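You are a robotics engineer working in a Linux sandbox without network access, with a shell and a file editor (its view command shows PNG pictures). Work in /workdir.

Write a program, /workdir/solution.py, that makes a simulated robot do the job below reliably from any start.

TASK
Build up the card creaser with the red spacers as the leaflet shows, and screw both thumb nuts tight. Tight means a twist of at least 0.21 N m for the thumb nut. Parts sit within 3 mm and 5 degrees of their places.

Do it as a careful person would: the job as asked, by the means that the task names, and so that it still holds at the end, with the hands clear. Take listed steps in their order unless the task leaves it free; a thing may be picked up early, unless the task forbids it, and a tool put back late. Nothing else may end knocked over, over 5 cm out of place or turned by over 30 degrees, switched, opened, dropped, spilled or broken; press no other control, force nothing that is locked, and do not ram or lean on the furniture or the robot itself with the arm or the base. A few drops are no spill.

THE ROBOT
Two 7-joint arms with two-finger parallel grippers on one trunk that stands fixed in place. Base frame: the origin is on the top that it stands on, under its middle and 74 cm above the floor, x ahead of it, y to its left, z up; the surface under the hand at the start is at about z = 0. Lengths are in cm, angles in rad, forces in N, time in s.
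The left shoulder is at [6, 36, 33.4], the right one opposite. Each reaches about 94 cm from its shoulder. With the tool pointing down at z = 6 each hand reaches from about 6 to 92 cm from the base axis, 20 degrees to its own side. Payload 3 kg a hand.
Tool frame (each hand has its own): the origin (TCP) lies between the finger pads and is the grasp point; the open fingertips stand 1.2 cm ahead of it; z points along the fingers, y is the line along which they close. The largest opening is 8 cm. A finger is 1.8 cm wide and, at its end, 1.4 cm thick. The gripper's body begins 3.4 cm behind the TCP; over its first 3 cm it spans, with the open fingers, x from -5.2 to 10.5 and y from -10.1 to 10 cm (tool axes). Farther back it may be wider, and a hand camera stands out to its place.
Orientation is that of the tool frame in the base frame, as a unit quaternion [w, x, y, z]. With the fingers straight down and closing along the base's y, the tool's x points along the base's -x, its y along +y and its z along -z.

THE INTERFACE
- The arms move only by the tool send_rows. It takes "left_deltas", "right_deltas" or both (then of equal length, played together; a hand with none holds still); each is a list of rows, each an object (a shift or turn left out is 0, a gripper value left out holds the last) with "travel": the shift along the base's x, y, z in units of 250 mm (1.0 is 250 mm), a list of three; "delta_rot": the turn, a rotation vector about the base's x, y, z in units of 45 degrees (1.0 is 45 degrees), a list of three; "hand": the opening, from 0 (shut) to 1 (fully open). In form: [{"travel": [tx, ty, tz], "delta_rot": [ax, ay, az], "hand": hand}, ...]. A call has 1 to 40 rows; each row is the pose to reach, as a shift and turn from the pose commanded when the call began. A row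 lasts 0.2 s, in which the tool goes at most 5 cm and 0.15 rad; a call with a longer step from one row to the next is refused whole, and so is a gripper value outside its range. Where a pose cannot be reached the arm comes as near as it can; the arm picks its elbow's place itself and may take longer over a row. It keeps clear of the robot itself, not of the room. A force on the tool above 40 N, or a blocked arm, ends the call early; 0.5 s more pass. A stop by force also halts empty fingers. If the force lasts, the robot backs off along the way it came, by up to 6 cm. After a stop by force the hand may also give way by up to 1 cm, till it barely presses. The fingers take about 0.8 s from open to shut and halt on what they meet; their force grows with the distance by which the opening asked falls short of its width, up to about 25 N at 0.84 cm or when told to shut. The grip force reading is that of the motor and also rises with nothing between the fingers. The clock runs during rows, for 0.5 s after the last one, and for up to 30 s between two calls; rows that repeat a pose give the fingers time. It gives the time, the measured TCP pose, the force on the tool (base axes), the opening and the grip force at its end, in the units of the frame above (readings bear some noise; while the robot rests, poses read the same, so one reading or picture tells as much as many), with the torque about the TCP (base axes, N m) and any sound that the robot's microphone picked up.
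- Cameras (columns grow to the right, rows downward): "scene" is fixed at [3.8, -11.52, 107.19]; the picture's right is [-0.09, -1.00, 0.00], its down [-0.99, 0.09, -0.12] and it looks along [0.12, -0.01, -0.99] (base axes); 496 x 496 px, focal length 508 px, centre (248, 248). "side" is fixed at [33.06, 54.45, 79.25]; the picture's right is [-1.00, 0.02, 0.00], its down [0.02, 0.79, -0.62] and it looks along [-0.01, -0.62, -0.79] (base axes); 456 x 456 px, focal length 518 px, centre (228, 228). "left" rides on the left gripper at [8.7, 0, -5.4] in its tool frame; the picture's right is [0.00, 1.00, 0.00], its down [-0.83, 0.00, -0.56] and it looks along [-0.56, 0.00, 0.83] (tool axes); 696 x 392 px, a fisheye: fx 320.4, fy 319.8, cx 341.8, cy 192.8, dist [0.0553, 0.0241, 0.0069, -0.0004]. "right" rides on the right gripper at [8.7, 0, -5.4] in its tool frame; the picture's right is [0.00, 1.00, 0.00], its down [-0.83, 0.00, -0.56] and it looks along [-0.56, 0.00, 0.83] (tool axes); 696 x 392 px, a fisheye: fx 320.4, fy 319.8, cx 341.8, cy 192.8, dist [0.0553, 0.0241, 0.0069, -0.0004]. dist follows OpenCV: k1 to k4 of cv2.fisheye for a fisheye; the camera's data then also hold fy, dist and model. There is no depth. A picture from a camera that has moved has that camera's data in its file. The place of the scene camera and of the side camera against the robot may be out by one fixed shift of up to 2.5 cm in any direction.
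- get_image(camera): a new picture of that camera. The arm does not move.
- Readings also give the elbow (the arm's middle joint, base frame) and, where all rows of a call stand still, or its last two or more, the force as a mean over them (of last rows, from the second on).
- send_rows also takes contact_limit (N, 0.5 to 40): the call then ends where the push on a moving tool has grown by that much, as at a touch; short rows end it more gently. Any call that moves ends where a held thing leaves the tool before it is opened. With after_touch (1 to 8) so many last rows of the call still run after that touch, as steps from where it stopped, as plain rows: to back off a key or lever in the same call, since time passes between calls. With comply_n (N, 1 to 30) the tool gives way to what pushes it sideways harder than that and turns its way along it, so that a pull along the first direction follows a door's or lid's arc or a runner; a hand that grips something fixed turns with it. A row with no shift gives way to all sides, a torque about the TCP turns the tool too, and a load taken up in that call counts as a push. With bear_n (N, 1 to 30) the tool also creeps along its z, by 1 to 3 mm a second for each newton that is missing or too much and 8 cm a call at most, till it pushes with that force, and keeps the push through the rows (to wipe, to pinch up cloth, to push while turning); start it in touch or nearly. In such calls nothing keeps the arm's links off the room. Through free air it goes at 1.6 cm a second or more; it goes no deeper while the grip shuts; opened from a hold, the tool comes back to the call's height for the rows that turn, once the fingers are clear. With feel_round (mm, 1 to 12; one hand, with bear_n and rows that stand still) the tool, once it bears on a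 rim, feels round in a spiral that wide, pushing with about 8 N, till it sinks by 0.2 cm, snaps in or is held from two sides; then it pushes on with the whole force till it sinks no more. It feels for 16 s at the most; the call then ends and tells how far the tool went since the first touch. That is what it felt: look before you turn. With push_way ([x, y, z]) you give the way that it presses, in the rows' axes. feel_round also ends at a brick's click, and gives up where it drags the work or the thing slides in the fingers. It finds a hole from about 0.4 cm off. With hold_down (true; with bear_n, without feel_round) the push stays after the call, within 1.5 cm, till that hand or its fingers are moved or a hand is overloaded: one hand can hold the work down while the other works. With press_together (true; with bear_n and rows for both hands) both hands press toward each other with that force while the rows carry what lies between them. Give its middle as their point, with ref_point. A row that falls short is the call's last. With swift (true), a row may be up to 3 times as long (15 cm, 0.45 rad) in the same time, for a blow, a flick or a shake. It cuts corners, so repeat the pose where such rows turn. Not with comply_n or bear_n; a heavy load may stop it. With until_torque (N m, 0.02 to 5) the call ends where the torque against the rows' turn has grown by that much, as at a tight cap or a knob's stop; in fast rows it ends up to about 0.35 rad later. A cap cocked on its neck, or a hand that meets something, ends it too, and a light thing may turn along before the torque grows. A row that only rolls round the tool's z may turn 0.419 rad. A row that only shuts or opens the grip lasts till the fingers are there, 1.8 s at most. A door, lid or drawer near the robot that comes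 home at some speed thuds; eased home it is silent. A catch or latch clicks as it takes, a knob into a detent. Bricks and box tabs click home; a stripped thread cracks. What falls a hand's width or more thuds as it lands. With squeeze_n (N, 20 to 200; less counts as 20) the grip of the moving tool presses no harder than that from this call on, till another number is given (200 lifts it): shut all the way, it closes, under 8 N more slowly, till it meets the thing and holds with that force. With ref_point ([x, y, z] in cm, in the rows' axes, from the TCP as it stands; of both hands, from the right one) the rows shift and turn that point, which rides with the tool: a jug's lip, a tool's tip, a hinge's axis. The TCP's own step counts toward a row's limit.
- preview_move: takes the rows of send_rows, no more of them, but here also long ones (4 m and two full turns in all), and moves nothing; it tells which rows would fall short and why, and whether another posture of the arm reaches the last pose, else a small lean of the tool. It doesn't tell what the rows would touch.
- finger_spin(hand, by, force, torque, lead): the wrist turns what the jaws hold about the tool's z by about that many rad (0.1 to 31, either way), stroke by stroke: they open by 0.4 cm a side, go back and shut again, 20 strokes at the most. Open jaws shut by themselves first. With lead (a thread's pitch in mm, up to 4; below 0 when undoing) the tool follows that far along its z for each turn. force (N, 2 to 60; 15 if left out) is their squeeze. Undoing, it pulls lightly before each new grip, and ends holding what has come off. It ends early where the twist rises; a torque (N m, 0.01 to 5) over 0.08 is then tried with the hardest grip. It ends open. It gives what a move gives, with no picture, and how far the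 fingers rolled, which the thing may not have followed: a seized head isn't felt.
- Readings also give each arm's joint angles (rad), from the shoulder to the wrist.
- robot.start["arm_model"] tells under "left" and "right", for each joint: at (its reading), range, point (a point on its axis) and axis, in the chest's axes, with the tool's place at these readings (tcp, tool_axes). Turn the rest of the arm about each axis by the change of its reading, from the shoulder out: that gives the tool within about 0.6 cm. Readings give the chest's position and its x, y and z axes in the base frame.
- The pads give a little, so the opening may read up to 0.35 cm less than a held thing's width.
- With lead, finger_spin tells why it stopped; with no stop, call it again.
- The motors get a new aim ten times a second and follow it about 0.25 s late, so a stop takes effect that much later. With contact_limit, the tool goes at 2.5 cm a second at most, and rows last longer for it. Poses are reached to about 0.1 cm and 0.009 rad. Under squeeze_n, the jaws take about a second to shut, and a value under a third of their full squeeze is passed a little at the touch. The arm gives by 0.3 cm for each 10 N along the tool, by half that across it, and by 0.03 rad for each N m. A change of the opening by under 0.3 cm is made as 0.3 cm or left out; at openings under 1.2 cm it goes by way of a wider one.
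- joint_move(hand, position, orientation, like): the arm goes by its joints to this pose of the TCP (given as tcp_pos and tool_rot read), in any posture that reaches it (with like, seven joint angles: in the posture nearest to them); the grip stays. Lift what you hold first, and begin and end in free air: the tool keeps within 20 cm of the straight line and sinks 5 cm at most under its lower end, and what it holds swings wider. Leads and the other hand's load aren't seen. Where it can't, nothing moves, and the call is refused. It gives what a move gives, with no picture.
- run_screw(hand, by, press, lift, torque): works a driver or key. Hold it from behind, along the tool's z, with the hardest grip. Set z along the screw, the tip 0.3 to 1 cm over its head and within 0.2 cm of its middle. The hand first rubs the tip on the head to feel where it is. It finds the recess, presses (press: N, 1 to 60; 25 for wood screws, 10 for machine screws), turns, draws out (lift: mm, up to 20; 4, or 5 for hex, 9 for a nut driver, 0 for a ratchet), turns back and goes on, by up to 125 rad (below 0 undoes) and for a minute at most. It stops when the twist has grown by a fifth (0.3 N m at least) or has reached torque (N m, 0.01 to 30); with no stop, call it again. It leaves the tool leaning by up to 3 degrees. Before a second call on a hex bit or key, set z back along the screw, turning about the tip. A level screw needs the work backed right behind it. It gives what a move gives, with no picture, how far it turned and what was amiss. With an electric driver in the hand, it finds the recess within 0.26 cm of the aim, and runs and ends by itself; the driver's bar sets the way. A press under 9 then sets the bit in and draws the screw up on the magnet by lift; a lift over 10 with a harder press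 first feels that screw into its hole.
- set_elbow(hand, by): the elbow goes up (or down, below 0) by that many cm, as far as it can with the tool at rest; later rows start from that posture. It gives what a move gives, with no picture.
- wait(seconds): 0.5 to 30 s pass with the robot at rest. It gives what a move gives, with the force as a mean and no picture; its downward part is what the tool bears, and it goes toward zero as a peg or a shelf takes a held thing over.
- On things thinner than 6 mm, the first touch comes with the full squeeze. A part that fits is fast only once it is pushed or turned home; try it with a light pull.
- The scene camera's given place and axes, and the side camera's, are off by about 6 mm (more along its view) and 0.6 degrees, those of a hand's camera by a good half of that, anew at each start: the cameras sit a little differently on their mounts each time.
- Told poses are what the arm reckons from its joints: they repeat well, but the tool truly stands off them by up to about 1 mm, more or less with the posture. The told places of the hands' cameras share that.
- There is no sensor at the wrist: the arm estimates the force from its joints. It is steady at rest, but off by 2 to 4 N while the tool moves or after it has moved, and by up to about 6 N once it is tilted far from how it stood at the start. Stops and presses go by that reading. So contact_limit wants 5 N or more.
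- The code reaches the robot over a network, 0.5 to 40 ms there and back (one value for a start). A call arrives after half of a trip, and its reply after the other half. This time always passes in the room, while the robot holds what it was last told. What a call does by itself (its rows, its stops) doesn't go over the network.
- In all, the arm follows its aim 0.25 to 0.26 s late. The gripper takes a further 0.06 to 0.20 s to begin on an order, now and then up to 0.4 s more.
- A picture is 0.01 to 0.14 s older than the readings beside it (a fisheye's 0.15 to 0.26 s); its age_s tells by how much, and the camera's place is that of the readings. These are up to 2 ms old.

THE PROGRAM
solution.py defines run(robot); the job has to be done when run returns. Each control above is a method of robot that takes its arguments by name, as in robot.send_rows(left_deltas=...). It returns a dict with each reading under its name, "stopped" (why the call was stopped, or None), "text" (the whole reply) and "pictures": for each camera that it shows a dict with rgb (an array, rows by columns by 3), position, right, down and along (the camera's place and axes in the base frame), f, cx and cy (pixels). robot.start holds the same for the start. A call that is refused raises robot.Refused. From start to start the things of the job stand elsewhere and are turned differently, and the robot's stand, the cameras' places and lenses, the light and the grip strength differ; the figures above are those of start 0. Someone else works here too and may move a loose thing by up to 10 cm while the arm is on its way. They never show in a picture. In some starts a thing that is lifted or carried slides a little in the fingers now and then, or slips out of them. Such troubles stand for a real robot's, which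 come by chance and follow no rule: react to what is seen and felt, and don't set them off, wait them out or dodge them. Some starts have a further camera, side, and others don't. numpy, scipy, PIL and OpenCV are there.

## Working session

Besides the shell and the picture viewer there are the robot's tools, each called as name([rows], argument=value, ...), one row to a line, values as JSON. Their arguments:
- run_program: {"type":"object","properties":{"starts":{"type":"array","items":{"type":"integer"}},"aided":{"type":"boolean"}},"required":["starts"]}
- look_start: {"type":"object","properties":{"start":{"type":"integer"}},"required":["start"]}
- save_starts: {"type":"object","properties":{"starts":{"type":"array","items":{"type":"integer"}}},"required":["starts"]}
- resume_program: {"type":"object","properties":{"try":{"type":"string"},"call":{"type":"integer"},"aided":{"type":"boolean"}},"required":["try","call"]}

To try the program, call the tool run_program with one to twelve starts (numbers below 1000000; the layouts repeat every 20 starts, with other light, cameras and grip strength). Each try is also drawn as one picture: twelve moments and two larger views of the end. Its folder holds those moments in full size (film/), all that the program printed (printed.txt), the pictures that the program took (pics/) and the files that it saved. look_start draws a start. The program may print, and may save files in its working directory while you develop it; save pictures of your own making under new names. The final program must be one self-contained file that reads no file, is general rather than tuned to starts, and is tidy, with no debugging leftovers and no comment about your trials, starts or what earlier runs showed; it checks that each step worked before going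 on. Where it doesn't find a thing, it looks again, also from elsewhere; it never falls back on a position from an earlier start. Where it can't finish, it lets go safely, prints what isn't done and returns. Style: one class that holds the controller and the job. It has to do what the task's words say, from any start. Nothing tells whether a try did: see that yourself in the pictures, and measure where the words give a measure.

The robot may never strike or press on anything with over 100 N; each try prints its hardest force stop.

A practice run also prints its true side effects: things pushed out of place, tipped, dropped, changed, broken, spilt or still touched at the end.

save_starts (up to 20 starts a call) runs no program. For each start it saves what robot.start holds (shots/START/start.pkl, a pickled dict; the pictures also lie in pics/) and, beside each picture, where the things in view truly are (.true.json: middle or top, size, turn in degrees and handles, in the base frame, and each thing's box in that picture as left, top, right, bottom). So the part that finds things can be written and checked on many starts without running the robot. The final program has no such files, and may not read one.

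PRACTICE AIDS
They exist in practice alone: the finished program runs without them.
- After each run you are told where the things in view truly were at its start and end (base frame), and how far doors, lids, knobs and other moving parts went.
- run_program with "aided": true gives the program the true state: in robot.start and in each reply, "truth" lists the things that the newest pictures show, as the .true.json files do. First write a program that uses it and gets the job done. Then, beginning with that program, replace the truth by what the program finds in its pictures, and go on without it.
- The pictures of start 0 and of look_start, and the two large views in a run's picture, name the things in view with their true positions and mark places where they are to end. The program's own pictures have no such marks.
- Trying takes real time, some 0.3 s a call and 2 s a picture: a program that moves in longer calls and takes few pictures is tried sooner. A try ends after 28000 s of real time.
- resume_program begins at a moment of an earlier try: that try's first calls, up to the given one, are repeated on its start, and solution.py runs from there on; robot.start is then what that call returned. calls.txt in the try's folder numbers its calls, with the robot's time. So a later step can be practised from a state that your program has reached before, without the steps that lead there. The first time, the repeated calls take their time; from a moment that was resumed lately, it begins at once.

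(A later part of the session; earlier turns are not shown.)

```bash
cd /workdir && diff solution.py final4.py && echo same && wc -l solution.py && ls runs | tail -20 && ls src src_final4
```

```text
same
1488 solution.py
049_start211
050_start211
051_start211
052_start211
053_start211
054_start211
055_start211
056_start211
057_start211
058_start211
059_start212
059_start213
059_start214
059_start215
059_start216
059_start218
059_start220
059_start222
059_start226
059_start231
src:
00_head.py
10_motion.py
20_vision.py
25_find.py
30_plan.py
35_survey.py
40_job.py

src_final4:
00_head.py
10_motion.py
20_vision.py
25_find.py
30_plan.py
35_survey.py
40_job.py
```

```bash
cd /workdir && sed -n 1,420p solution.py
```

```text
"""Builds up the card creaser as its leaflet shows and tightens both thumb nuts.

Lengths are in cm, angles in rad and forces in N, all in the robot's base frame.
"""
from collections import namedtuple
from contextlib import suppress
from itertools import islice, product
from types import SimpleNamespace as Record

import cv2
import numpy as np
from scipy.optimize import least_squares
from scipy.spatial.transform import Rotation

# The leaflet's steps: what goes on the shaft at the yellow dot and on the one at the black dot.
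STEPS = [("collar", "collar"), ("wheel", "roller"), ("spacer", "spacer"), ("wheel", "roller"),
         ("collar", "collar"), ("bridge",), ("nut", "nut")]

# Half the width between the jaws, half the length, height, radii of end face and bore, height of the grip, colour.
KINDS = {
    "collar": Record(radius=1.4, reach=1.4, height=1.2, rim=1.38, bore=0.76, grip=1.35, colour="steel"),
    "wheel": Record(radius=2.8, reach=2.8, height=1.6, rim=2.55, bore=0.76, grip=1.35, colour="yellow"),
    "roller": Record(radius=2.8, reach=2.8, height=1.6, rim=2.78, bore=0.76, grip=1.35, colour="black"),
    "spacer": Record(radius=1.3, reach=1.3, height=4.8, rim=1.29, bore=0.72, grip=4.2, colour="red"),
    "short spacer": Record(radius=1.3, reach=1.3, height=3.2, rim=1.29, bore=0.72, grip=2.6, colour="blue"),
    "bridge": Record(radius=1.5, reach=4.7, height=1.0, rim=1.5, bore=0.46, grip=1.35, colour="green"),
    "nut": Record(radius=1.4, reach=1.4, height=1.8, rim=1.36, bore=0.42, grip=1.7, colour="yellow"),
}
# The turned parts' upper halves, as radius and height from the bore outward.
PROFILES = {
    "collar": [(0.72, 0.48), (0.84, 0.6), (1.34, 0.6), (1.4, 0.54)],
    "wheel": [(0.72, 0.68), (0.84, 0.8), (2.44, 0.8), (2.5, 0.74), (2.5, 0.21), (2.8, 0.01)],
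    "roller": [(0.72, 0.68), (0.84, 0.8), (2.68, 0.8), (2.8, 0.68)],
    "spacer": [(0.72, 2.28), (0.84, 2.4), (1.24, 2.4), (1.3, 2.34)],
    "short spacer": [(0.72, 1.48), (0.84, 1.6), (1.24, 1.6), (1.3, 1.54)],
    "nut": [(0.4, 0.89), (0.41, 0.9), (1.3, 0.9), (1.36, 0.82)],
}
THREAD = Record(pitch_mm=1.25, roll=36, twist=0.26, squeeze=30, stroke=1.1)

# The creaser's base in its own frame: y runs from the black dot's shaft to the yellow dot's.
PLATE = np.array([4.905, 7.40, 1.4])
SHAFT_Y = 2.85
SHAFT_SHOULDER, SHAFT_TIP = 11.7, 13.6
DOT = Record(x=-3.895, radius=0.59)
SCREW = Record(y=8.67, z=0.72, radius=0.495)
LEAFLET = Record(half_width=21.0, height=26.5, lean=0.55)
# The walls behind the leaflet and to the right of the base, each in the form of a very large ball.
WALL = Record(behind=20.0, right=64.0, radius=1000.0)
WORK_RADIUS = 60

# The gripper as boxes in the tool frame (x, y, z from and to): palm, motor, camera, camera stalk.
HAND_BOXES = np.array([[-2.2, 2.2, -10.2, 10.2, -10.5, -3.4], [-5.2, -2.0, -1.9, 1.9, -8.0, -4.1],
                       [6.6, 10.7, -1.9, 1.9, -7.6, -3.3], [2.0, 8.0, -0.8, 0.8, -10.0, -5.5]])
CORNERS = np.array([corner for box in HAND_BOXES for corner in product(*box.reshape(3, 2))])
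PAD = Record(ahead=1.2, half_width=0.9)
# How far down a part's side the pads must reach: on a creasing wheel, past its ridge.
LEAST_BITE, WHEEL_BITE = 0.55, 1.05
# A finger's thickness, with the stretch of the tool's z over which it holds.
FINGER = [(1.4, -0.7, 1.2), (2.0, -2.0, -0.7), (2.6, -3.4, -2.0)]
# How much wider than a part the jaws open, how wide at most, and how far off its width they may read when shut.
JAW_PLAY, WIDEST, WIDTH_SLACK = 1.0, 8.0, 0.65
BRIDGE_HOLDS = [0, -1.5, 1.5, -3, 3]
# How far a fit may shift and turn a part: about the axes of the tool that holds it, and when it has fallen.
IN_PADS = [0.2, 0.05, 0.2, 0, 0.1, 0]
ANY_POSE = [0.3, 0.3, 0.3, 0.2, 0.2, 0.2]
APPROACH = 7.0
# How far the robot keeps a hand off the foot and the column of its own arm and of the other one.
OWN_GUARD, OTHER_GUARD = (2.0, 1.8), (2.8, 4.2)
# What a search for a grip goes through: the tool's leans and number of headings, its shifts off a round part's middle
# and above the table, the elbow's swings, the jaws' offsets to one side and their skews against the bridge. pinch is
# how far short of a round part's widest place the pads may end, least the room to spare toward things and guards.
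Search = namedtuple("Search", "tilts headings shifts lifts swings asides skews pinch least",
                    defaults=(np.radians([0, -20, -10, 12, 24, 35, 45]), 24, [0], [0], [0], [0], [0], 0, (0, 0)))
FROM_ABOVE = Search(tilts=[0.0], least=(0, 0.6))
FINE_SEARCH = Search(tilts=np.radians([0, -24, -21, -18, -14, -10, -5, 8, 16, 24, 32, 40, 45, 48, 51, 60]), headings=48,
                     shifts=[0, 0.45, -0.45, 0.7], lifts=[0, 0.25, 0.5], least=(0, -0.6))
WIDER_SEARCHES = [Search(), FINE_SEARCH, Search(swings=[0.5, -0.5, 1, -1])]
LAST_SEARCHES = [FINE_SEARCH._replace(least=(-0.25, -1.2), **more) for more in [
    {"swings": [0, 0.5, -0.5]},
    {"asides": [1, -1, 0.5, -0.5]},
    {"skews": [0.3, -0.3, 0.55, -0.55, 0.75, -0.75]},
    {"shifts": [1.15, -1.15, -1.3], "pinch": 0.5, "asides": [0, 1, -1, 0.5, -0.5]}]]
AMPLE_GAP = 0.5
# The leans in which the tool sets a part down, and how far a part may lean then and still come to rest as meant.
RELEASE_TILTS, SAFE_LEAN = np.radians(np.arange(-27, 56)), np.radians(19)
# The ways in which a part can rest, the best first. Only a nut has a wrong way up: its thread does not catch then.
STANDING, LYING, UPSIDE_DOWN = range(3)
SIDE = {"left": 1, "right": -1}
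UP = np.array([0.0, 0.0, 1.0])

# Poses of the left hand (x, y, z, yaw and tilt in degrees); the right hand takes their mirror images.
PARK = (37, 44, 46, 0, 0)
OPEN_AIR = (32, 8, 30, 0, 0)
LOOKOUTS = [(36, 24, 34, 0, 20), (26, 6, 34, -180, 10), (20, -8, 34, -90, 20)]
MORE_LOOKOUTS = [(13, -9, 34, -90, 10), (42, 2, 36, 0, 25), (40, 40, 34, -180, 5)]
# Places of the tool beside the base, in its own x and y, from which its camera still has the base in view.
VIEW_SHIFTS = np.array([(0, 0), (6, 0), (0, 6), (0, -6), (6, 6), (6, -6), (12, 0), (6, 12), (6, -12)])

# The table as a grid of cells for plan views, and the least step in colour that counts as an edge.
CELL = 0.2
GRID = np.stack(np.meshgrid(np.arange(-6, 68, CELL), np.arange(-64, 64, CELL), indexing="ij"), -1)
EDGE_CONTRAST = 0.09
CREASE = 0.5
# From close by a glaring face draws the picture's edge in by the width of a chamfer, in pixels.
CHAMFER_SLACK = 2
# The least merit of a part in a survey, from close by and on its seat.
LEAST_MERIT, CLOSE_MERIT, SEAT_MERIT = 0.6, 0.5, 0.33
# The rank of a fallen part from which on it needs no further look.
SURE_RANK = 0.65
# The least answer to a stencil, and what is taken off the rank for a propped pose.
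COLOUR_DOUBTS, STEEL_DOUBTS = (0.3, 0.03), (0.12, 0.09)

# Where to try a part next that does not go on its shaft, in the tool's x and y.
NUDGES = [(0, 0), (0, 0), (0.15, 0), (-0.15, 0), (0, 0.15), (0, -0.15), (0.3, 0), (-0.3, 0)]
FITTING_PUSH = 9
TRIES = 12


class Setback(Exception):
    """A step did not work out as planned."""


class Refusal(Setback):
    """A move cannot be made."""


class CreaserBuilder:
    """The controller and the job."""

    def __init__(self, robot):
        self.robot = robot
        self.state = dict(robot.start)
        self.arms = robot.start["arm_model"]
        self.chest = np.array(robot.start["chest position"], float)
        self.commanded = {hand: self.pose(hand) for hand in SIDE}
        self.mounts = {hand: np.zeros(6) for hand in SIDE}
        self.parts = []
        self.base = None
        self.leaflet = None
        self.seats = []
        self.aims = {}
        self.held = None
        self.last_kind = None
        self.turned_down = []
        self.phantoms = []
        self.in_doubt = True
        self.setbacks = 0
        self.parked = {hand: self.parked_arm(hand) for hand in SIDE}

    # ---------------------------------------------------------------- geometry

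    @staticmethod
    def turn(axis, angle):
        """Rotation matrices about a vector, for one angle or an array of them."""
        return Rotation.from_rotvec(np.multiply.outer(angle, np.asarray(axis, float))).as_matrix()

    @classmethod
    def tool_axes(cls, yaw, tilt=0.0):
        """The tool pointing down, leant about its closing line (camera side up) and turned about z."""
        return cls.turn(UP, yaw) @ cls.turn([0, 1, 0], tilt) @ np.diag([-1.0, 1.0, -1.0])

    @staticmethod
    def heading(direction):
        return np.arctan2(direction[..., 1], direction[..., 0])

    # ---------------------------------------------------------------- the arms' model

    def forward(self, hand, joints):
        """Points and axes of all joints, and the tool's pose, for each row of joint angles."""
        arm = self.arms[hand]
        axes = np.tile(np.eye(3), (len(joints), 1, 1))
        origin = np.tile(self.chest, (len(joints), 1))
        points, lines = [], []
        for point, line, angle in zip(np.array(arm["point"]), np.array(arm["axis"]), (joints - arm["at"]).T):
            points.append(axes @ point + origin)
            lines.append(axes @ line)
            axes = axes @ self.turn(line / np.linalg.norm(line), angle)
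            origin = points[-1] - axes @ point
        return (np.stack(points, 1), np.stack(lines, 1), axes @ arm["tcp"] + origin,
                axes @ np.transpose(arm["tool_axes"]))

    def inverse(self, hand, places, axes, swing=0.0, start=None):
        """Joint angles for tool poses with the elbow swung out by a set angle, and which of them are reached."""
        low, high = np.transpose(self.arms[hand]["range"]) + [[0.06], [-0.06]]
        if start is None:
            bearing = self.heading(places - 20 * axes[:, :, 2] - self.forward(hand, np.zeros((1, 7)))[0][0, 1])
            roll = SIDE[hand] * (self.heading(axes[:, :, 1]) - np.pi / 2 - bearing)
            start = np.tile([0.0, 0.3, 0.0, 2.2, 0.0, 1.0, 0.0], (len(places), 1))
            start[:, 0] = -SIDE[hand] * bearing
            start[:, 2] = swing
            start[:, 6] = (roll + 1.25 * np.pi) % (2 * np.pi) - 1.25 * np.pi
        joints = start
        for _ in range(20):
            points, lines, tcp, tool = self.forward(hand, joints)
            error = np.hstack([(places - tcp) / 30, Rotation.from_matrix(axes @ tool.swapaxes(1, 2)).as_rotvec()])
            if np.abs(error).max() < 1e-4:
                break
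            rates = np.concatenate([np.cross(lines, tcp[:, None] - points) / 30, lines], 2)
            rates[:, 2] = 0
            step = (rates @ np.linalg.solve(rates.swapaxes(1, 2) @ rates + 1e-3 * np.eye(6), error[..., None]))[..., 0]
            joints = np.clip(joints + step / np.maximum(1, np.abs(step).max(1, keepdims=True) / 0.5), low, high)
        return joints, np.linalg.norm(error, axis=1) < 3e-3

    def arm_balls(self, hand, joints):
        """Balls (x, y, z, radius) that cover an arm: six for the upper arm, then elbow to wrist, then the hand."""
        points, lines, tcp, tool = self.forward(hand, joints)
        shoulder, upper, elbow, wrist = points[:, 1], points[:, 2], points[:, 3], points[:, 4]
        forearm = lines[:, 4] * np.sign(np.sum(lines[:, 4] * (wrist - elbow), 1, keepdims=True))
        balls = [(shoulder + k * lines[:, 1], 6) for k in (-7, 0, 7)]
        balls += [(shoulder + k * (upper - shoulder), 6) for k in (0.25, 0.5, 0.75)]
        balls += [(elbow + k * lines[:, 3], 6) for k in (-5.5, 0, 5.5)]
        balls += [(wrist - back * forearm - SIDE[hand] * aside * lines[:, 5], radius) for back, aside, radius in
                  [(32, 0, 6), (26, 0, 6), (20, 0, 6), (14, 6, 4.5), (7, 8.5, 4.5), (0, 8, 5.5), (0, 0, 5.3)]]
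        balls += [(tcp + tool @ place, radius) for place, radius in
                  [([0, 0, -25.2], 4.5), ([0, 0, -20.7], 5), ([0, 0, -14.5], 4.8), ([-4.5, 4.5, -12.5], 3),
                   ([0, 0, -2], 11)]]
        return np.stack([np.c_[centre, np.full(len(joints), radius)] for centre, radius in balls], 1)

    def parked_arm(self, hand):
        place, axes = self.post(hand, PARK)
        return self.arm_balls(hand, self.inverse(hand, place[None], axes[None])[0])[0]

    @staticmethod
    def trunk_balls(hand=None, share=1.0):
        """Balls that cover the camera post and the arms' feet, with a share of the guard that a hand must keep."""
        balls = [(0, 0, z, radius) for z, radius in [(0.5, 4.5), (2, 4.5), (3.5, 4.6), (7, 2.6)]]
        balls += [(x, y, 9.65, 1) for x in np.arange(6.3, -8, -1) for y in (-1.75, -0.9, 0, 0.9, 1.75)
                  if x > 5 or abs(y) > 1]
        balls += [(-0.37 * k, 0, 10 + k, 2.7 if k < 12 else 4.5) for k in range(0, 70, 4)]
        for arm, y in zip(SIDE, (36, -36)):
            foot, column = (0, 0) if hand is None else OWN_GUARD if arm == hand else OTHER_GUARD
            feet = [(6, y, 1, 7.5), (6, y, 7, 6.8), (-2, y, 6, 6.5)]
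            feet += [(x, y + aside, 1.5, 6) for x in (-3, 2) for aside in (-3.5, 3.5)]
            balls += [(*place, radius + share * foot) for *place, radius in feet]
            balls += [(6, y, z, 6 + share * column) for z in (14, 20, 26, 33)]
        return np.array(balls, float)

    @staticmethod
    def box_gap(places, axes, boxes, balls):
        """For each tool pose, the least distance from boxes in the tool frame to any ball."""
        local = ((balls[:, :3] - places[:, None]) @ axes).astype(np.float32)
        gaps = [np.linalg.norm(np.maximum(np.maximum(box[0::2] - local, local - box[1::2]), 0), axis=2)
                for box in np.asarray(boxes, np.float32)]
        return (np.min(gaps, 0) - balls[:, 3]).min(1, initial=np.inf)

    @staticmethod
    def finger_boxes(opening):
        return [[-0.95, 0.95, *sorted([side * opening / 2, side * (opening / 2 + thick)]), back, front]
                for side in (1, -1) for thick, back, front in FINGER]

    def hand_gap(self, places, axes, opening, balls):
        """The room that the gripper has to spare beyond its margins, for each tool pose."""
        return np.minimum(self.box_gap(places, axes, HAND_BOXES, balls) - 0.4,
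                          2 * (self.box_gap(places, axes, self.finger_boxes(opening), balls) - 0.1))

    def arm_gap(self, hand, joints, balls):
        """The room that the arm has to spare from elbow to wrist, for each row of joint angles."""
        arm = self.arm_balls(hand, joints)[:, 6:-1]
        gaps = np.linalg.norm(arm[:, :, None, :3] - balls[:, :3], axis=3) - arm[:, :, None, 3] - balls[:, 3]
        return np.minimum(gaps.min((1, 2)), (arm[..., 2] - arm[..., 3]).min(1)) - 0.5

    # ---------------------------------------------------------------- moving

    @staticmethod
    def other(hand):
        return "right" if hand == "left" else "left"

    def call(self, control, **arguments):
        try:
            reply = getattr(self.robot, control)(**arguments)
        except self.robot.Refused as refusal:
            raise Refusal(f"the robot refused {control}: {refusal}") from None
        self.state.update(reply)
        if self.held is not None and "left the tool" in (reply.get("stopped") or ""):
            self.commanded[self.held.hand] = self.pose(self.held.hand)
            raise self.loss()
        return reply

    def loss(self):
        """Notes that the held part is gone, and takes the hand off the shaft if it is over one."""
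        kind, hand = self.held.kind, self.held.hand
        self.in_doubt = True
        self.let_go()
        if min(np.linalg.norm((self.pose(hand)[0] - self.shaft(side))[:2]) for side in (0, 1)) < 3.5:
            self.rise(hand)
        return Setback(f"the {kind} slipped out of the fingers")

    def pose(self, hand):
        w, x, y, z = self.state[hand + "_tool_rot"]
        return np.array(self.state[hand + "_tcp_pos"], float), Rotation.from_quat([x, y, z, w]).as_matrix()

    def joints(self, hand):
        return np.array(self.state[hand + "_joint angles"], float)

    def opening(self, hand):
        return self.state[hand + "_opening"]

    def rows(self, hand, place, axes=None, step=2.5, roll=0.12):
        """Rows that lead in a straight line from the pose last commanded to a new one."""
        origin, tool = self.commanded[hand]
        turn = np.zeros(3) if axes is None else Rotation.from_matrix(axes @ tool.T).as_rotvec()
        angle = np.linalg.norm(turn) + 1e-9
        count = min(40, int(max(np.linalg.norm(place - origin) / step, angle / roll)) + 1)
        return [{"travel": ((place - origin) * k / count / 25).tolist(),
                 "delta_rot": (turn * min(1, roll * k / angle) / (np.pi / 4)).tolist()} for k in range(1, count + 1)]

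    def move(self, hand, place, axes=None, step=2.5, roll=0.12, **options):
        """Moves in a straight line and returns why the move was stopped, if it was."""
        rows = self.rows(hand, place, axes, step, roll)
        stopped = self.call("send_rows", **{hand + "_deltas": rows}, **options)["stopped"]
        self.note_command(hand, place, self.commanded[hand][1] if axes is None else axes, stopped)
        return stopped

    def preview(self, hand, rows):
        return self.call("preview_move", **{hand + "_deltas": rows})["text"]

    def note_command(self, hand, place, axes, stopped):
        """Keeps the commanded pose, which the arm follows more steadily than corrections from its readings."""
        arrived = not stopped and np.linalg.norm(self.pose(hand)[0] - place) < 0.4
        self.commanded[hand] = (place, axes) if arrived else self.pose(hand)

    def set_jaws(self, hand, opening):
        self.call("send_rows", **{hand + "_deltas": [{"hand": float(np.clip(opening / WIDEST, 0, 1))}]})

    def swing_to(self, hand, joints, place=None, axes=None):
        """Goes by the joints, in legs short enough to stay on the path that was checked. A knock uses up tries."""
        start = self.joints(hand)
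        legs = int(np.abs(joints - start)[:6].max() / 0.8) + 1
        for leg, like in enumerate(np.linspace(start, joints, legs + 1)[1:], 1):
            tcp, tool = (value[0] for value in self.forward(hand, like[None])[2:])
            if leg == legs and place is not None:
                tcp, tool = place, axes
            x, y, z, w = Rotation.from_matrix(tool).as_quat().tolist()
            stopped = self.call("joint_move", hand=hand, position=tcp.tolist(), orientation=[w, x, y, z],
                                like=like.tolist())["stopped"]
            self.note_command(hand, tcp, tool, stopped)
            if stopped:
                self.in_doubt = True
                self.setbacks += TRIES // 3
                raise Setback(f"the {hand} arm met something on its way")

    def obstacles(self, hand, room, other_arm):
        """What a hand has to keep clear of, and what its arm has to."""
        return [np.vstack([room, self.trunk_balls(hand, share), other_arm + [0, 0, 0, share * OTHER_GUARD[1]]])
                for share in (1, 0.45)]

    def routes(self, hand, joints, place, axes):
        """Lists of postures on clear ways to a pose: directly, or up and toward the open, across and down again."""
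        other = self.other(hand)
        for_hand, for_arm = self.obstacles(hand, self.room_balls(), self.arm_balls(other, self.joints(other)[None])[0])
        boxes = [*HAND_BOXES, *self.finger_boxes(self.opening(hand)), *self.load_boxes(hand)]
        origin, tool = self.pose(hand)
        ends, places = np.array([self.joints(hand), joints]), np.array([origin, place])
        narrow = []
        for pull, height in product((0, 0.35, 0.7), (0, 14, 22, 30, 38)):
            raised = places + pull * (self.post(hand, OPEN_AIR)[0] - places) * [1, 1, 0]
            raised[:, 2] = np.maximum(raised[:, 2], height)
            above, reached = self.inverse(hand, raised, np.array([tool, axes]), start=ends)
            postures = [ends[0], *above[reached & (np.linalg.norm(raised - places, axis=1) > 1)], ends[1]]
            path = np.vstack([np.linspace(a, b, int(np.abs(b - a).max() / 0.06) + 2)
                              for a, b in zip(postures, postures[1:])])
            tcp, tools = self.forward(hand, path)[2:]
            gaps = np.minimum.reduce([self.box_gap(tcp, tools, boxes, for_hand), self.arm_gap(hand, path, for_arm),
                                      tcp[:, 2] - (5 if self.leaflet else LEAFLET.height + 2)])
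            apart = np.minimum(*[np.linalg.norm((tcp - end)[:, :2], axis=1) for end in (tcp[0], tcp[-1])])
            spare = (gaps - np.minimum(2, min(gaps[0], gaps[-1], 1.0) - 0.3 + 0.25 * apart)).min()
            if spare >= 0:
                yield postures[1:]
            elif gaps.min() > min(gaps[0], gaps[-1], 0.6) - 0.3:
                narrow.append((spare, postures[1:]))
        for _, postures in sorted(narrow, key=lambda way: -way[0]):
            yield postures

    def travel(self, hand, place, axes, joints=None):
        """Takes the tool through free air to a pose, by another way if the robot refuses one."""
        if joints is None:
            (joints,), (reached,) = self.inverse(hand, place[None], axes[None])
            if not reached:
                raise Setback(f"the {hand} hand does not reach {np.round(place)}")
        for skipped in (0, 1, 3, 6):
            postures = next(islice(self.routes(hand, joints, place, axes), skipped, None), None)
            if postures is None:
                break
            try:
                for posture in postures[:-1]:
                    self.swing_to(hand, posture)
                self.swing_to(hand, joints, place, axes)
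            except Refusal:
                continue
            if np.linalg.norm(self.pose(hand)[0] - place) < 1:
                return
        raise Refusal(f"the {hand} arm has no clear way to {np.round(place)}")

    def post(self, hand, post):
        """One of the fixed poses for parking and looking, on a hand's own side."""
        x, y, z, yaw, tilt = post
        return np.array([x, SIDE[hand] * y, z], float), self.tool_axes(np.radians(SIDE[hand] * yaw), np.radians(tilt))

    def take_post(self, hand, post):
        place, axes = self.post(hand, post)
        here, tool = self.pose(hand)
        if np.linalg.norm(here - place) > 0.5 or np.abs(tool - axes).max() > 0.05:
            self.travel(hand, place, axes)

    def make_way_for(self, hand):
        self.take_post(self.other(hand), PARK)

    def park(self):
        for hand in sorted(SIDE, key=lambda hand: -SIDE[hand] * self.pose(hand)[0][1]):
            self.take_post(hand, PARK)

    # ---------------------------------------------------------------- seeing

    def look(self, hand):
        """A picture from a hand's camera, taken at rest."""
        self.call("wait", seconds=0.5)
        return self.view_of(hand, self.call("get_image", camera=hand)["pictures"][hand])

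    @staticmethod
    def view_of(hand, picture):
```

```bash
cd /workdir && cat src/30_plan.py
```

```text
    # ---------------------------------------------------------------- planning

    @staticmethod
    def part_balls(part):
        """Small balls that line a part's skin."""
        shape = KINDS[part.kind]
        if part.kind == "bridge":
            rim = [(x, y) for x in np.linspace(-1, 1, 12) * (shape.reach - 0.4) for y in (-1.1, 0, 1.1)]
        else:
            angles = np.linspace(0, 2 * np.pi, int(8 * shape.radius), endpoint=False)
            rim = (shape.radius - 0.4) * np.c_[np.cos(angles), np.sin(angles)]
        levels = np.linspace(1, -1, int(shape.height / 1.1) + 1) * (shape.height / 2 - 0.4)
        points = np.array([(x, y, z) for x, y in rim for z in levels]) @ part.axes.T + part.centre
        return np.c_[points, np.full(len(points), 0.5)]

    def room_balls(self, without=None, finished=False):
        """Balls that cover the leaflet, the walls, the loose parts and the creaser, as it is or when finished."""
        if self.leaflet is None:
            return np.zeros((0, 4))
        sheet = [(LEAFLET.lean * z + 0.5, y, z) for z in np.linspace(0.5, LEAFLET.height, 12)
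                 for y in np.linspace(-1, 1, 19) * LEAFLET.half_width]
        plate = [(x, y, 0.3) for x in np.linspace(-1, 1, 10) * (PLATE[0] - 0.4)
                 for y in np.linspace(-1, 1, 15) * (PLATE[1] - 0.4)]
        plate += [(x, side * y, -0.4) for side in (1, -1) for x in (-0.8, 0, 0.8) for y in (8.0, 8.7, 9.4)]
        shafts = [self.shaft(side) + z * UP for side in (0, 1) for z in np.arange(SHAFT_TIP - PLATE[2] - 0.7, 0, -0.8)]
        walls = [self.leaflet.foot + [WALL.behind + WALL.radius, 0, 20],
                 self.base.centre + [0, -WALL.right - WALL.radius, 20]]
        groups = [(sheet @ self.leaflet.axes.T + self.leaflet.foot, 1.3), (np.array(walls), WALL.radius),
                  (plate @ self.base.axes.T + self.base.centre, 0.5), (np.array(shafts), 0.8)]
        parts = [part for part in self.parts if part is not without]
        parts += [seat for seat in self.seats if seat.filled or finished]
        return np.vstack([np.c_[points, np.full(len(points), radius)] for points, radius in groups]
                         + [self.part_balls(part) for part in parts])

    def load_boxes(self, hand):
        """What a hand holds, as a box in its tool frame."""
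        if self.held is None or self.held.hand != hand:
            return []
        balls = self.part_balls(self.held)
        return [np.c_[balls[:, :3].min(0) - 0.5, balls[:, :3].max(0) + 0.5].ravel()]

    def lay_out_seats(self):
        """Lists the places of all parts on the shafts, in the leaflet's order."""
        height = 0.0
        for kinds in STEPS:
            for side, kind in enumerate(kinds):
                sides = (side,) if len(kinds) == 2 else (0, 1)
                foot = np.mean([self.shaft(k) for k in sides], 0) + height * UP
                self.seats.append(Record(kind=kind, sides=sides, centre=foot + KINDS[kind].height / 2 * UP,
                                         axes=self.base.axes @ self.turn(UP, np.pi / 2), filled=False))
            height += KINDS[kinds[0]].height

    def fitting_axes(self, hand):
        """The tool over a shaft: its jaws close across the row of shafts, its camera is on the arm's own side."""
        yaw = self.heading(self.base.axes[:, 0])
        return self.tool_axes((yaw + np.pi / 2) % np.pi - np.pi / 2 - SIDE[hand] * np.pi / 2)

    def serves(self, hand, side):
        """Whether a hand can work on a shaft with room to spare."""
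        places = self.shaft(side) * [1, 1, 0] + np.outer([SHAFT_TIP - 3, SHAFT_TIP + 6.5], UP)
        joints, reached = self.inverse(hand, places, np.array([self.fitting_axes(hand)] * 2))
        low, high = np.transpose(self.arms[hand]["range"])
        return reached.all() and np.minimum(joints - low, high - joints).min() > 0.1

    def fitters(self, sides=(0, 1)):
        """The hands that serve all of the given shafts."""
        return [hand for hand in SIDE if all((hand, side) in self.aims for side in sides)]

    @classmethod
    def least_height(cls, tilt):
        """How low the TCP may go with fingertips and gripper clear of the table."""
        return max(PAD.ahead * np.cos(tilt) + PAD.half_width * abs(np.sin(tilt)) + 0.15,
                   0.5 - (CORNERS @ cls.tool_axes(0, tilt)[2]).min())

    @staticmethod
    def level_tilt(axes):
        """The tool's tilt at which a part stands on an end, given the part's axes in the tool frame."""
        return np.arctan(-axes[0, 2] / axes[2, 2])

    @staticmethod
    def width(kind, axes):
        """A part's width between the jaws, given its axes in the tool frame."""
        return KINDS[kind].height if abs(axes[1, 2]) > 0.7 else 2 * KINDS[kind].radius

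    @staticmethod
    def stance(kind, up):
        """How a part rests whose axis has this upward share."""
        return LYING if abs(up) < 0.995 else UPSIDE_DOWN if kind == "nut" and up < 0 else STANDING

    @classmethod
    def best_rest(cls, kind, axes):
        """The best stance that the tool can give a part with these axes in the tool frame, and its tilt for that."""
        if abs(axes[1, 2]) > 0.7:
            return LYING, 0.0
        quarters = np.arange(-4, 5) * np.pi / 2
        tilts = np.arctan2(axes[0, 2], -axes[2, 2]) + quarters
        return min((cls.stance(kind, np.cos(quarter)), tilt) for quarter, tilt in zip(quarters, tilts)
                   if RELEASE_TILTS[0] - SAFE_LEAN < tilt < RELEASE_TILTS[-1] + SAFE_LEAN)

    def fallen_choices(self, part, tilts):
        """Ways to take a part that lies or leans, across its axis or from end to end."""
        shape = KINDS[part.kind]
        choices = []
        for quarter, tilt in product(range(0, 4, 2 if shape.height < shape.radius else 1), tilts):
            yaw = self.bearing(part) + quarter * np.pi / 2
            axes = self.tool_axes(yaw, tilt).T @ part.axes
            if part.kind == "bridge":
                holds = [part.centre + shift * part.axes[:, 0] for shift in BRIDGE_HOLDS]
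            elif quarter % 2:
                holds = [part.centre] if abs(axes[1, 2]) > 0.95 else []
            else:
                holds = [part.centre - np.sign(axes[2, 2]) * max(0, shape.height / 2 - 1.1) * part.axes[:, 2]]
            choices += [(hold + lift * UP, yaw, tilt) for hold in holds for lift in (0.1, 0.35, 0.6, 0.85)
                        if hold[2] + lift > self.least_height(tilt)]
        return choices

    @classmethod
    def bite(cls, shape, shift, height, tilt):
        """How much of a standing part's side the pads cover, with the TCP at a height and shifted off its middle."""
        side = (np.outer(np.arange(0.01, shape.height, 0.02) - height, UP) - [shift, 0, 0]) @ cls.tool_axes(0, tilt)
        return 0.02 * np.sum((np.abs(side[:, 0]) < PAD.half_width) & (side[:, 2] < PAD.ahead))

    def grip_choices(self, part, search):
        """Ways to take a part, as low as the table allows: for each the TCP, the tool's yaw and its tilt."""
        if not self.upright(part):
            return self.fallen_choices(part, search.tilts)
        shape = KINDS[part.kind]
        yaws, shifts = np.linspace(0, 2 * np.pi, search.headings, endpoint=False), search.shifts
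        if part.kind == "bridge":
            yaws, shifts = self.bearing(part) + np.array([0, np.pi]), [0] if search is FROM_ABOVE else BRIDGE_HOLDS
        foot = part.centre - shape.height / 2 * UP
        choices = []
        for tilt, shift, lift in product(search.tilts, shifts, search.lifts):
            height = lift + max(self.least_height(tilt), shape.grip)
            off = 0 if part.kind == "bridge" else shift - np.sign(shift) * search.pinch
            if self.bite(shape, off, height, tilt) > (WHEEL_BITE if part.kind == "wheel" else LEAST_BITE):
                choices += [(foot + [shift * np.cos(yaw), shift * np.sin(yaw), height], yaw, tilt) for yaw in yaws]
        return choices

    def workable(self, hand, choices, width, balls, swing=0.0, aside=0.0, skew=0.0, least=(0, 0)):
        """Those of the choices that a hand reaches without touching anything, the best first.

        With aside or skew the jaws open wider and stand off to one side or askew: closing draws the part into line.
        """
        places, yaws, tilts = map(np.array, zip(*choices))
        axes = self.tool_axes(yaws + skew, tilts)
        shift = aside * (WIDEST - JAW_PLAY - width) / 2
        places, opening = places + shift * axes[:, :, 1], WIDEST if skew else width + JAW_PLAY + 2 * abs(shift)
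        backs = places - APPROACH * axes[:, :, 2]
        guards, for_arm = self.obstacles(hand, balls[:0], self.parked[self.other(hand)])
        things = np.vstack([balls, self.trunk_balls()])
        near = [group[np.linalg.norm(group[:, :3] - places.mean(0), axis=1) - group[:, 3] < 24]
                for group in (things, guards)]
        keep, gaps = np.arange(len(places)), np.full((len(places), 2), np.inf)
        for share, k in product((0, 0.25, 0.6, 1), (1, 0)):
            stops = places[keep] + share * (backs - places)[keep]
            gaps[keep, k] = np.minimum(gaps[keep, k], self.hand_gap(stops, axes[keep], opening, near[k]))
            keep = np.flatnonzero((gaps > least).all(1))
            if not len(keep):
                return []
        low, reached_low = self.inverse(hand, places[keep], axes[keep], swing)
        high, reached_high = self.inverse(hand, backs[keep], axes[keep], start=low)
        for_arm = np.vstack([for_arm, balls[balls[:, 2] + balls[:, 3] > 3]])
        arm_gaps = np.minimum(self.arm_gap(hand, low, for_arm), self.arm_gap(hand, high, for_arm))
        spare = np.minimum(gaps[keep].min(1), arm_gaps)
        slack = np.abs(np.array([low, high])[..., None] - self.arms[hand]["range"]).min((0, 2, 3))
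        off_middle = np.linalg.norm(places[keep, :2] - np.median(places[:, :2], 0), axis=1)
        scores = (np.minimum(spare, 1.5) + 4 * np.minimum(spare, 0) + 3 * np.minimum(slack, 0.3)
                  - 0.8 * np.abs(tilts[keep]) - 0.08 * np.abs(high[:, 6] + 0.6) - 0.1 * off_middle
                  - 0.5 * (places[keep, 2] - places[:, 2].min()) - 0.5 * abs(aside) - abs(skew))
        ways = [Record(hand=hand, place=places[k], axes=axes[k], yaw=yaws[k], tilt=tilts[k], skew=skew, width=width,
                       opening=opening, joints=high[n], gap=spare[n], guard=gaps[k, 1], score=scores[n])
                for n, k in enumerate(keep) if arm_gaps[n] > least[0] and reached_low[n] and reached_high[n]]
        return sorted(ways, key=lambda way: -way.score)

    def grips(self, part, hands, search=FROM_ABOVE, finished=False, bettering=True):
        """Workable grips on a part, the best first: those that end in a better stance, or else the others."""
        balls = self.room_balls(without=part, finished=finished)
        stance, shape = self.stance(part.kind, part.axes[2, 2]), KINDS[part.kind]
        if (not bettering and shape.height < shape.radius) or (any(search.skews) and part.kind != "bridge"):
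            return []
        by_width = {}
        for choice in self.grip_choices(part, search):
            axes = self.tool_axes(*choice[1:]).T @ part.axes
            if bettering == (stance == STANDING or self.best_rest(part.kind, axes)[0] < stance):
                by_width.setdefault(self.width(part.kind, axes), []).append(choice)
        grips = [grip for hand, width, *manner in product(hands, by_width, search.swings, search.asides, search.skews)
                 for grip in self.workable(hand, by_width[width], width, balls, *manner, search.least)]
        return sorted((grip for grip in grips if not self.like_turned_down(grip)), key=lambda grip: -grip.score)

    def like_turned_down(self, grip):
        """Whether this grip failed before, or two others by the same arm in the same lean."""
        alike = [bad for bad in self.turned_down
                 if grip.hand == bad.hand and np.linalg.norm(grip.place - bad.place) < 1.5
                 and abs(grip.tilt - bad.tilt) < 0.1 and abs(grip.joints[2] - bad.joints[2]) < 0.2]
        return len(alike) > 1 or any(np.abs(grip.axes - bad.axes).max() < 0.4 for bad in alike)

    def ready(self, part, finished=False):
        """Whether a part stands where a hand that serves both shafts can take it from straight above."""
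        return self.stance(part.kind, part.axes[2, 2]) == STANDING and bool(
            self.grips(part, self.fitters(), finished=finished))

    def granted(self, grip):
        """Whether the robot, which guards its own body, lets a hand get to a grip in some posture."""
        if grip.guard > 1:
            return True
        self.make_way_for(grip.hand)
        text = self.preview(grip.hand, self.rows(grip.hand, grip.place, grip.axes, step=400, roll=4))
        return "every row is in reach" in text or "another posture" in text

    def awkward_grip(self, part, finished=False):
        """The best grip by either hand, sought ever more widely until one leaves ample room."""
        best = None
        for searches in (WIDER_SEARCHES, LAST_SEARCHES):
            for bettering, search in product((True, False), searches):
                if best is None or (best.gap < AMPLE_GAP and searches is WIDER_SEARCHES):
                    grips = self.grips(part, SIDE, search, finished, bettering)[:60]
                    better = [grip for grip in grips if best is None or grip.score > best.score]
                    best = next(filter(self.granted, better), best)
        return best

    def rakes(self, part):
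        """Ways to draw a part toward the open along the closing line of the open jaws, the best first."""
        balls, width, search = self.room_balls(without=part), WIDEST - JAW_PLAY, RAKE_SEARCH
        solid = np.vstack([balls, self.trunk_balls()])
        skin = self.part_balls(part)[:, :3] - part.centre
        stroke = np.linspace(0, RAKE_STROKE, 7)[:, None]
        choices = []
        for yaw, side in product(np.linspace(0, 2 * np.pi, search.headings, endpoint=False), (1, -1)):
            ahead, pull, _ = (self.turn(UP, yaw) * [1, side, 1]).T
            track = part.centre + stroke * pull
            room = (np.linalg.norm(track[:, None] - solid[:, :3], axis=2) - solid[:, 3]).min(1)
            if room.min() > min(room[0] - 0.2, KINDS[part.kind].reach) and self.elbow_room(track[-1], solid) > 1.5:
                foot = part.centre * [1, 1, 0] + (width / 2 - 0.4 + (skin @ pull).min()) * pull
                choices += [(foot + (shift + 0.7 * np.sin(tilt)) * ahead + self.least_height(tilt) * UP, yaw, tilt)
                            for shift, tilt in product(search.shifts, search.tilts)]
        for swing, hand in product(search.swings, SIDE) if choices else []:
            for way in self.workable(hand, choices, width, balls, swing, least=search.least):
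                way.pull = way.axes[:, 1] * np.sign((way.place - part.centre) @ way.axes[:, 1])
                stops = [(place, way.yaw, way.tilt) for place in way.place + stroke * way.pull]
                if (not self.like_turned_down(way)
                        and len(self.workable(hand, stops, width, balls, swing, least=search.least)) == len(stops)):
                    yield way

    @staticmethod
    def elbow_room(spots, solid):
        solid = solid[solid[:, 2] - solid[:, 3] < 12]
        return (np.linalg.norm(spots[..., None, :2] - solid[:, :2], axis=-1) - solid[:, 3]).min(-1)

    def release(self):
        """How to let go of the held part so that it settles most gently in the best stance that it can be given."""
        held, shape = self.held, KINDS[self.held.kind]
        stance, rest = self.best_rest(held.kind, held.axes)
        balls = self.part_balls(held)[:, :3]
        ways = []
        for tilt in RELEASE_TILTS[np.abs(RELEASE_TILTS - rest) < SAFE_LEAN]:
            axes = self.tool_axes(0, tilt)
            height = max(0.4 - (balls @ axes[2]).min(), self.least_height(tilt))
            ways.append((height + axes[2] @ held.centre + abs(tilt - rest), tilt, height, axes @ held.centre))
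        _, tilt, height, offset = min(ways, key=lambda way: way[0])
        axes = self.tool_axes(0, rest) @ held.axes
        if stance != LYING:
            axes = self.levelled(axes)
        return Record(tilt=tilt, height=height, offset=offset * [1, 1, 0], axes=axes,
                      middle=shape.radius if stance == LYING else shape.height / 2)

    def open_spot(self):
        """A way to put the held part on a free spot where it is easy to take, and the part as it will rest there."""
        held, release = self.held, self.release()
        balls = self.room_balls()
        solid = np.vstack([balls, self.trunk_balls()])
        solid = solid[solid[:, 2] - solid[:, 3] < 12]
        spots = self.base.centre[:2] + np.mgrid[-10:24:2, -44:45:2].reshape(2, -1).T
        room = (np.linalg.norm(spots[:, None] - solid[:, :2], axis=2) - solid[:, 3]).min(1) - KINDS[held.kind].reach
        stretch = {hand: np.abs(np.linalg.norm(spots - self.parked[hand][1, :2], axis=1) - 52) for hand in SIDE}
        stretch = np.maximum(np.min([stretch[hand] for hand in self.fitters()], 0), stretch[held.hand])
        worth = (np.minimum(room, 4.5) - 0.3 * np.maximum(stretch - 14, 0)
                 - 0.02 * np.linalg.norm(spots - self.pose(held.hand)[0][:2], axis=1))
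        makeshifts = []
        for spot in [spots[k] for k in np.argsort(-worth) if room[k] > 2][:80:2]:
            choices = [(np.r_[spot, release.height] - self.turn(UP, yaw) @ release.offset, yaw, release.tilt)
                       for yaw in np.arange(12) * np.pi / 6]
            ways = self.workable(held.hand, choices, held.width, balls)
            for way in [way for way in ways if not self.like_turned_down(way)][:4]:
                moved = Record(kind=held.kind, centre=np.r_[spot, release.middle],
                               axes=self.turn(UP, way.yaw) @ release.axes)
                if way.gap > AMPLE_GAP and self.handy(moved):
                    return way, moved
                makeshifts.append((way, moved))
        if not makeshifts:
            self.turned_down = []
            raise Setback(f"there is no free spot for the {held.kind}")
        return max(makeshifts, key=lambda makeshift: makeshift[0].gap)

    def handy(self, part):
        """Whether a part is ready to be fitted or, if it does not stand as it should, is easy to turn."""
        if self.stance(part.kind, part.axes[2, 2]) == STANDING:
            return self.ready(part, finished=True)
        return any(grip.gap > AMPLE_GAP for grip in self.grips(part, SIDE, WIDER_SEARCHES[0]))
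```

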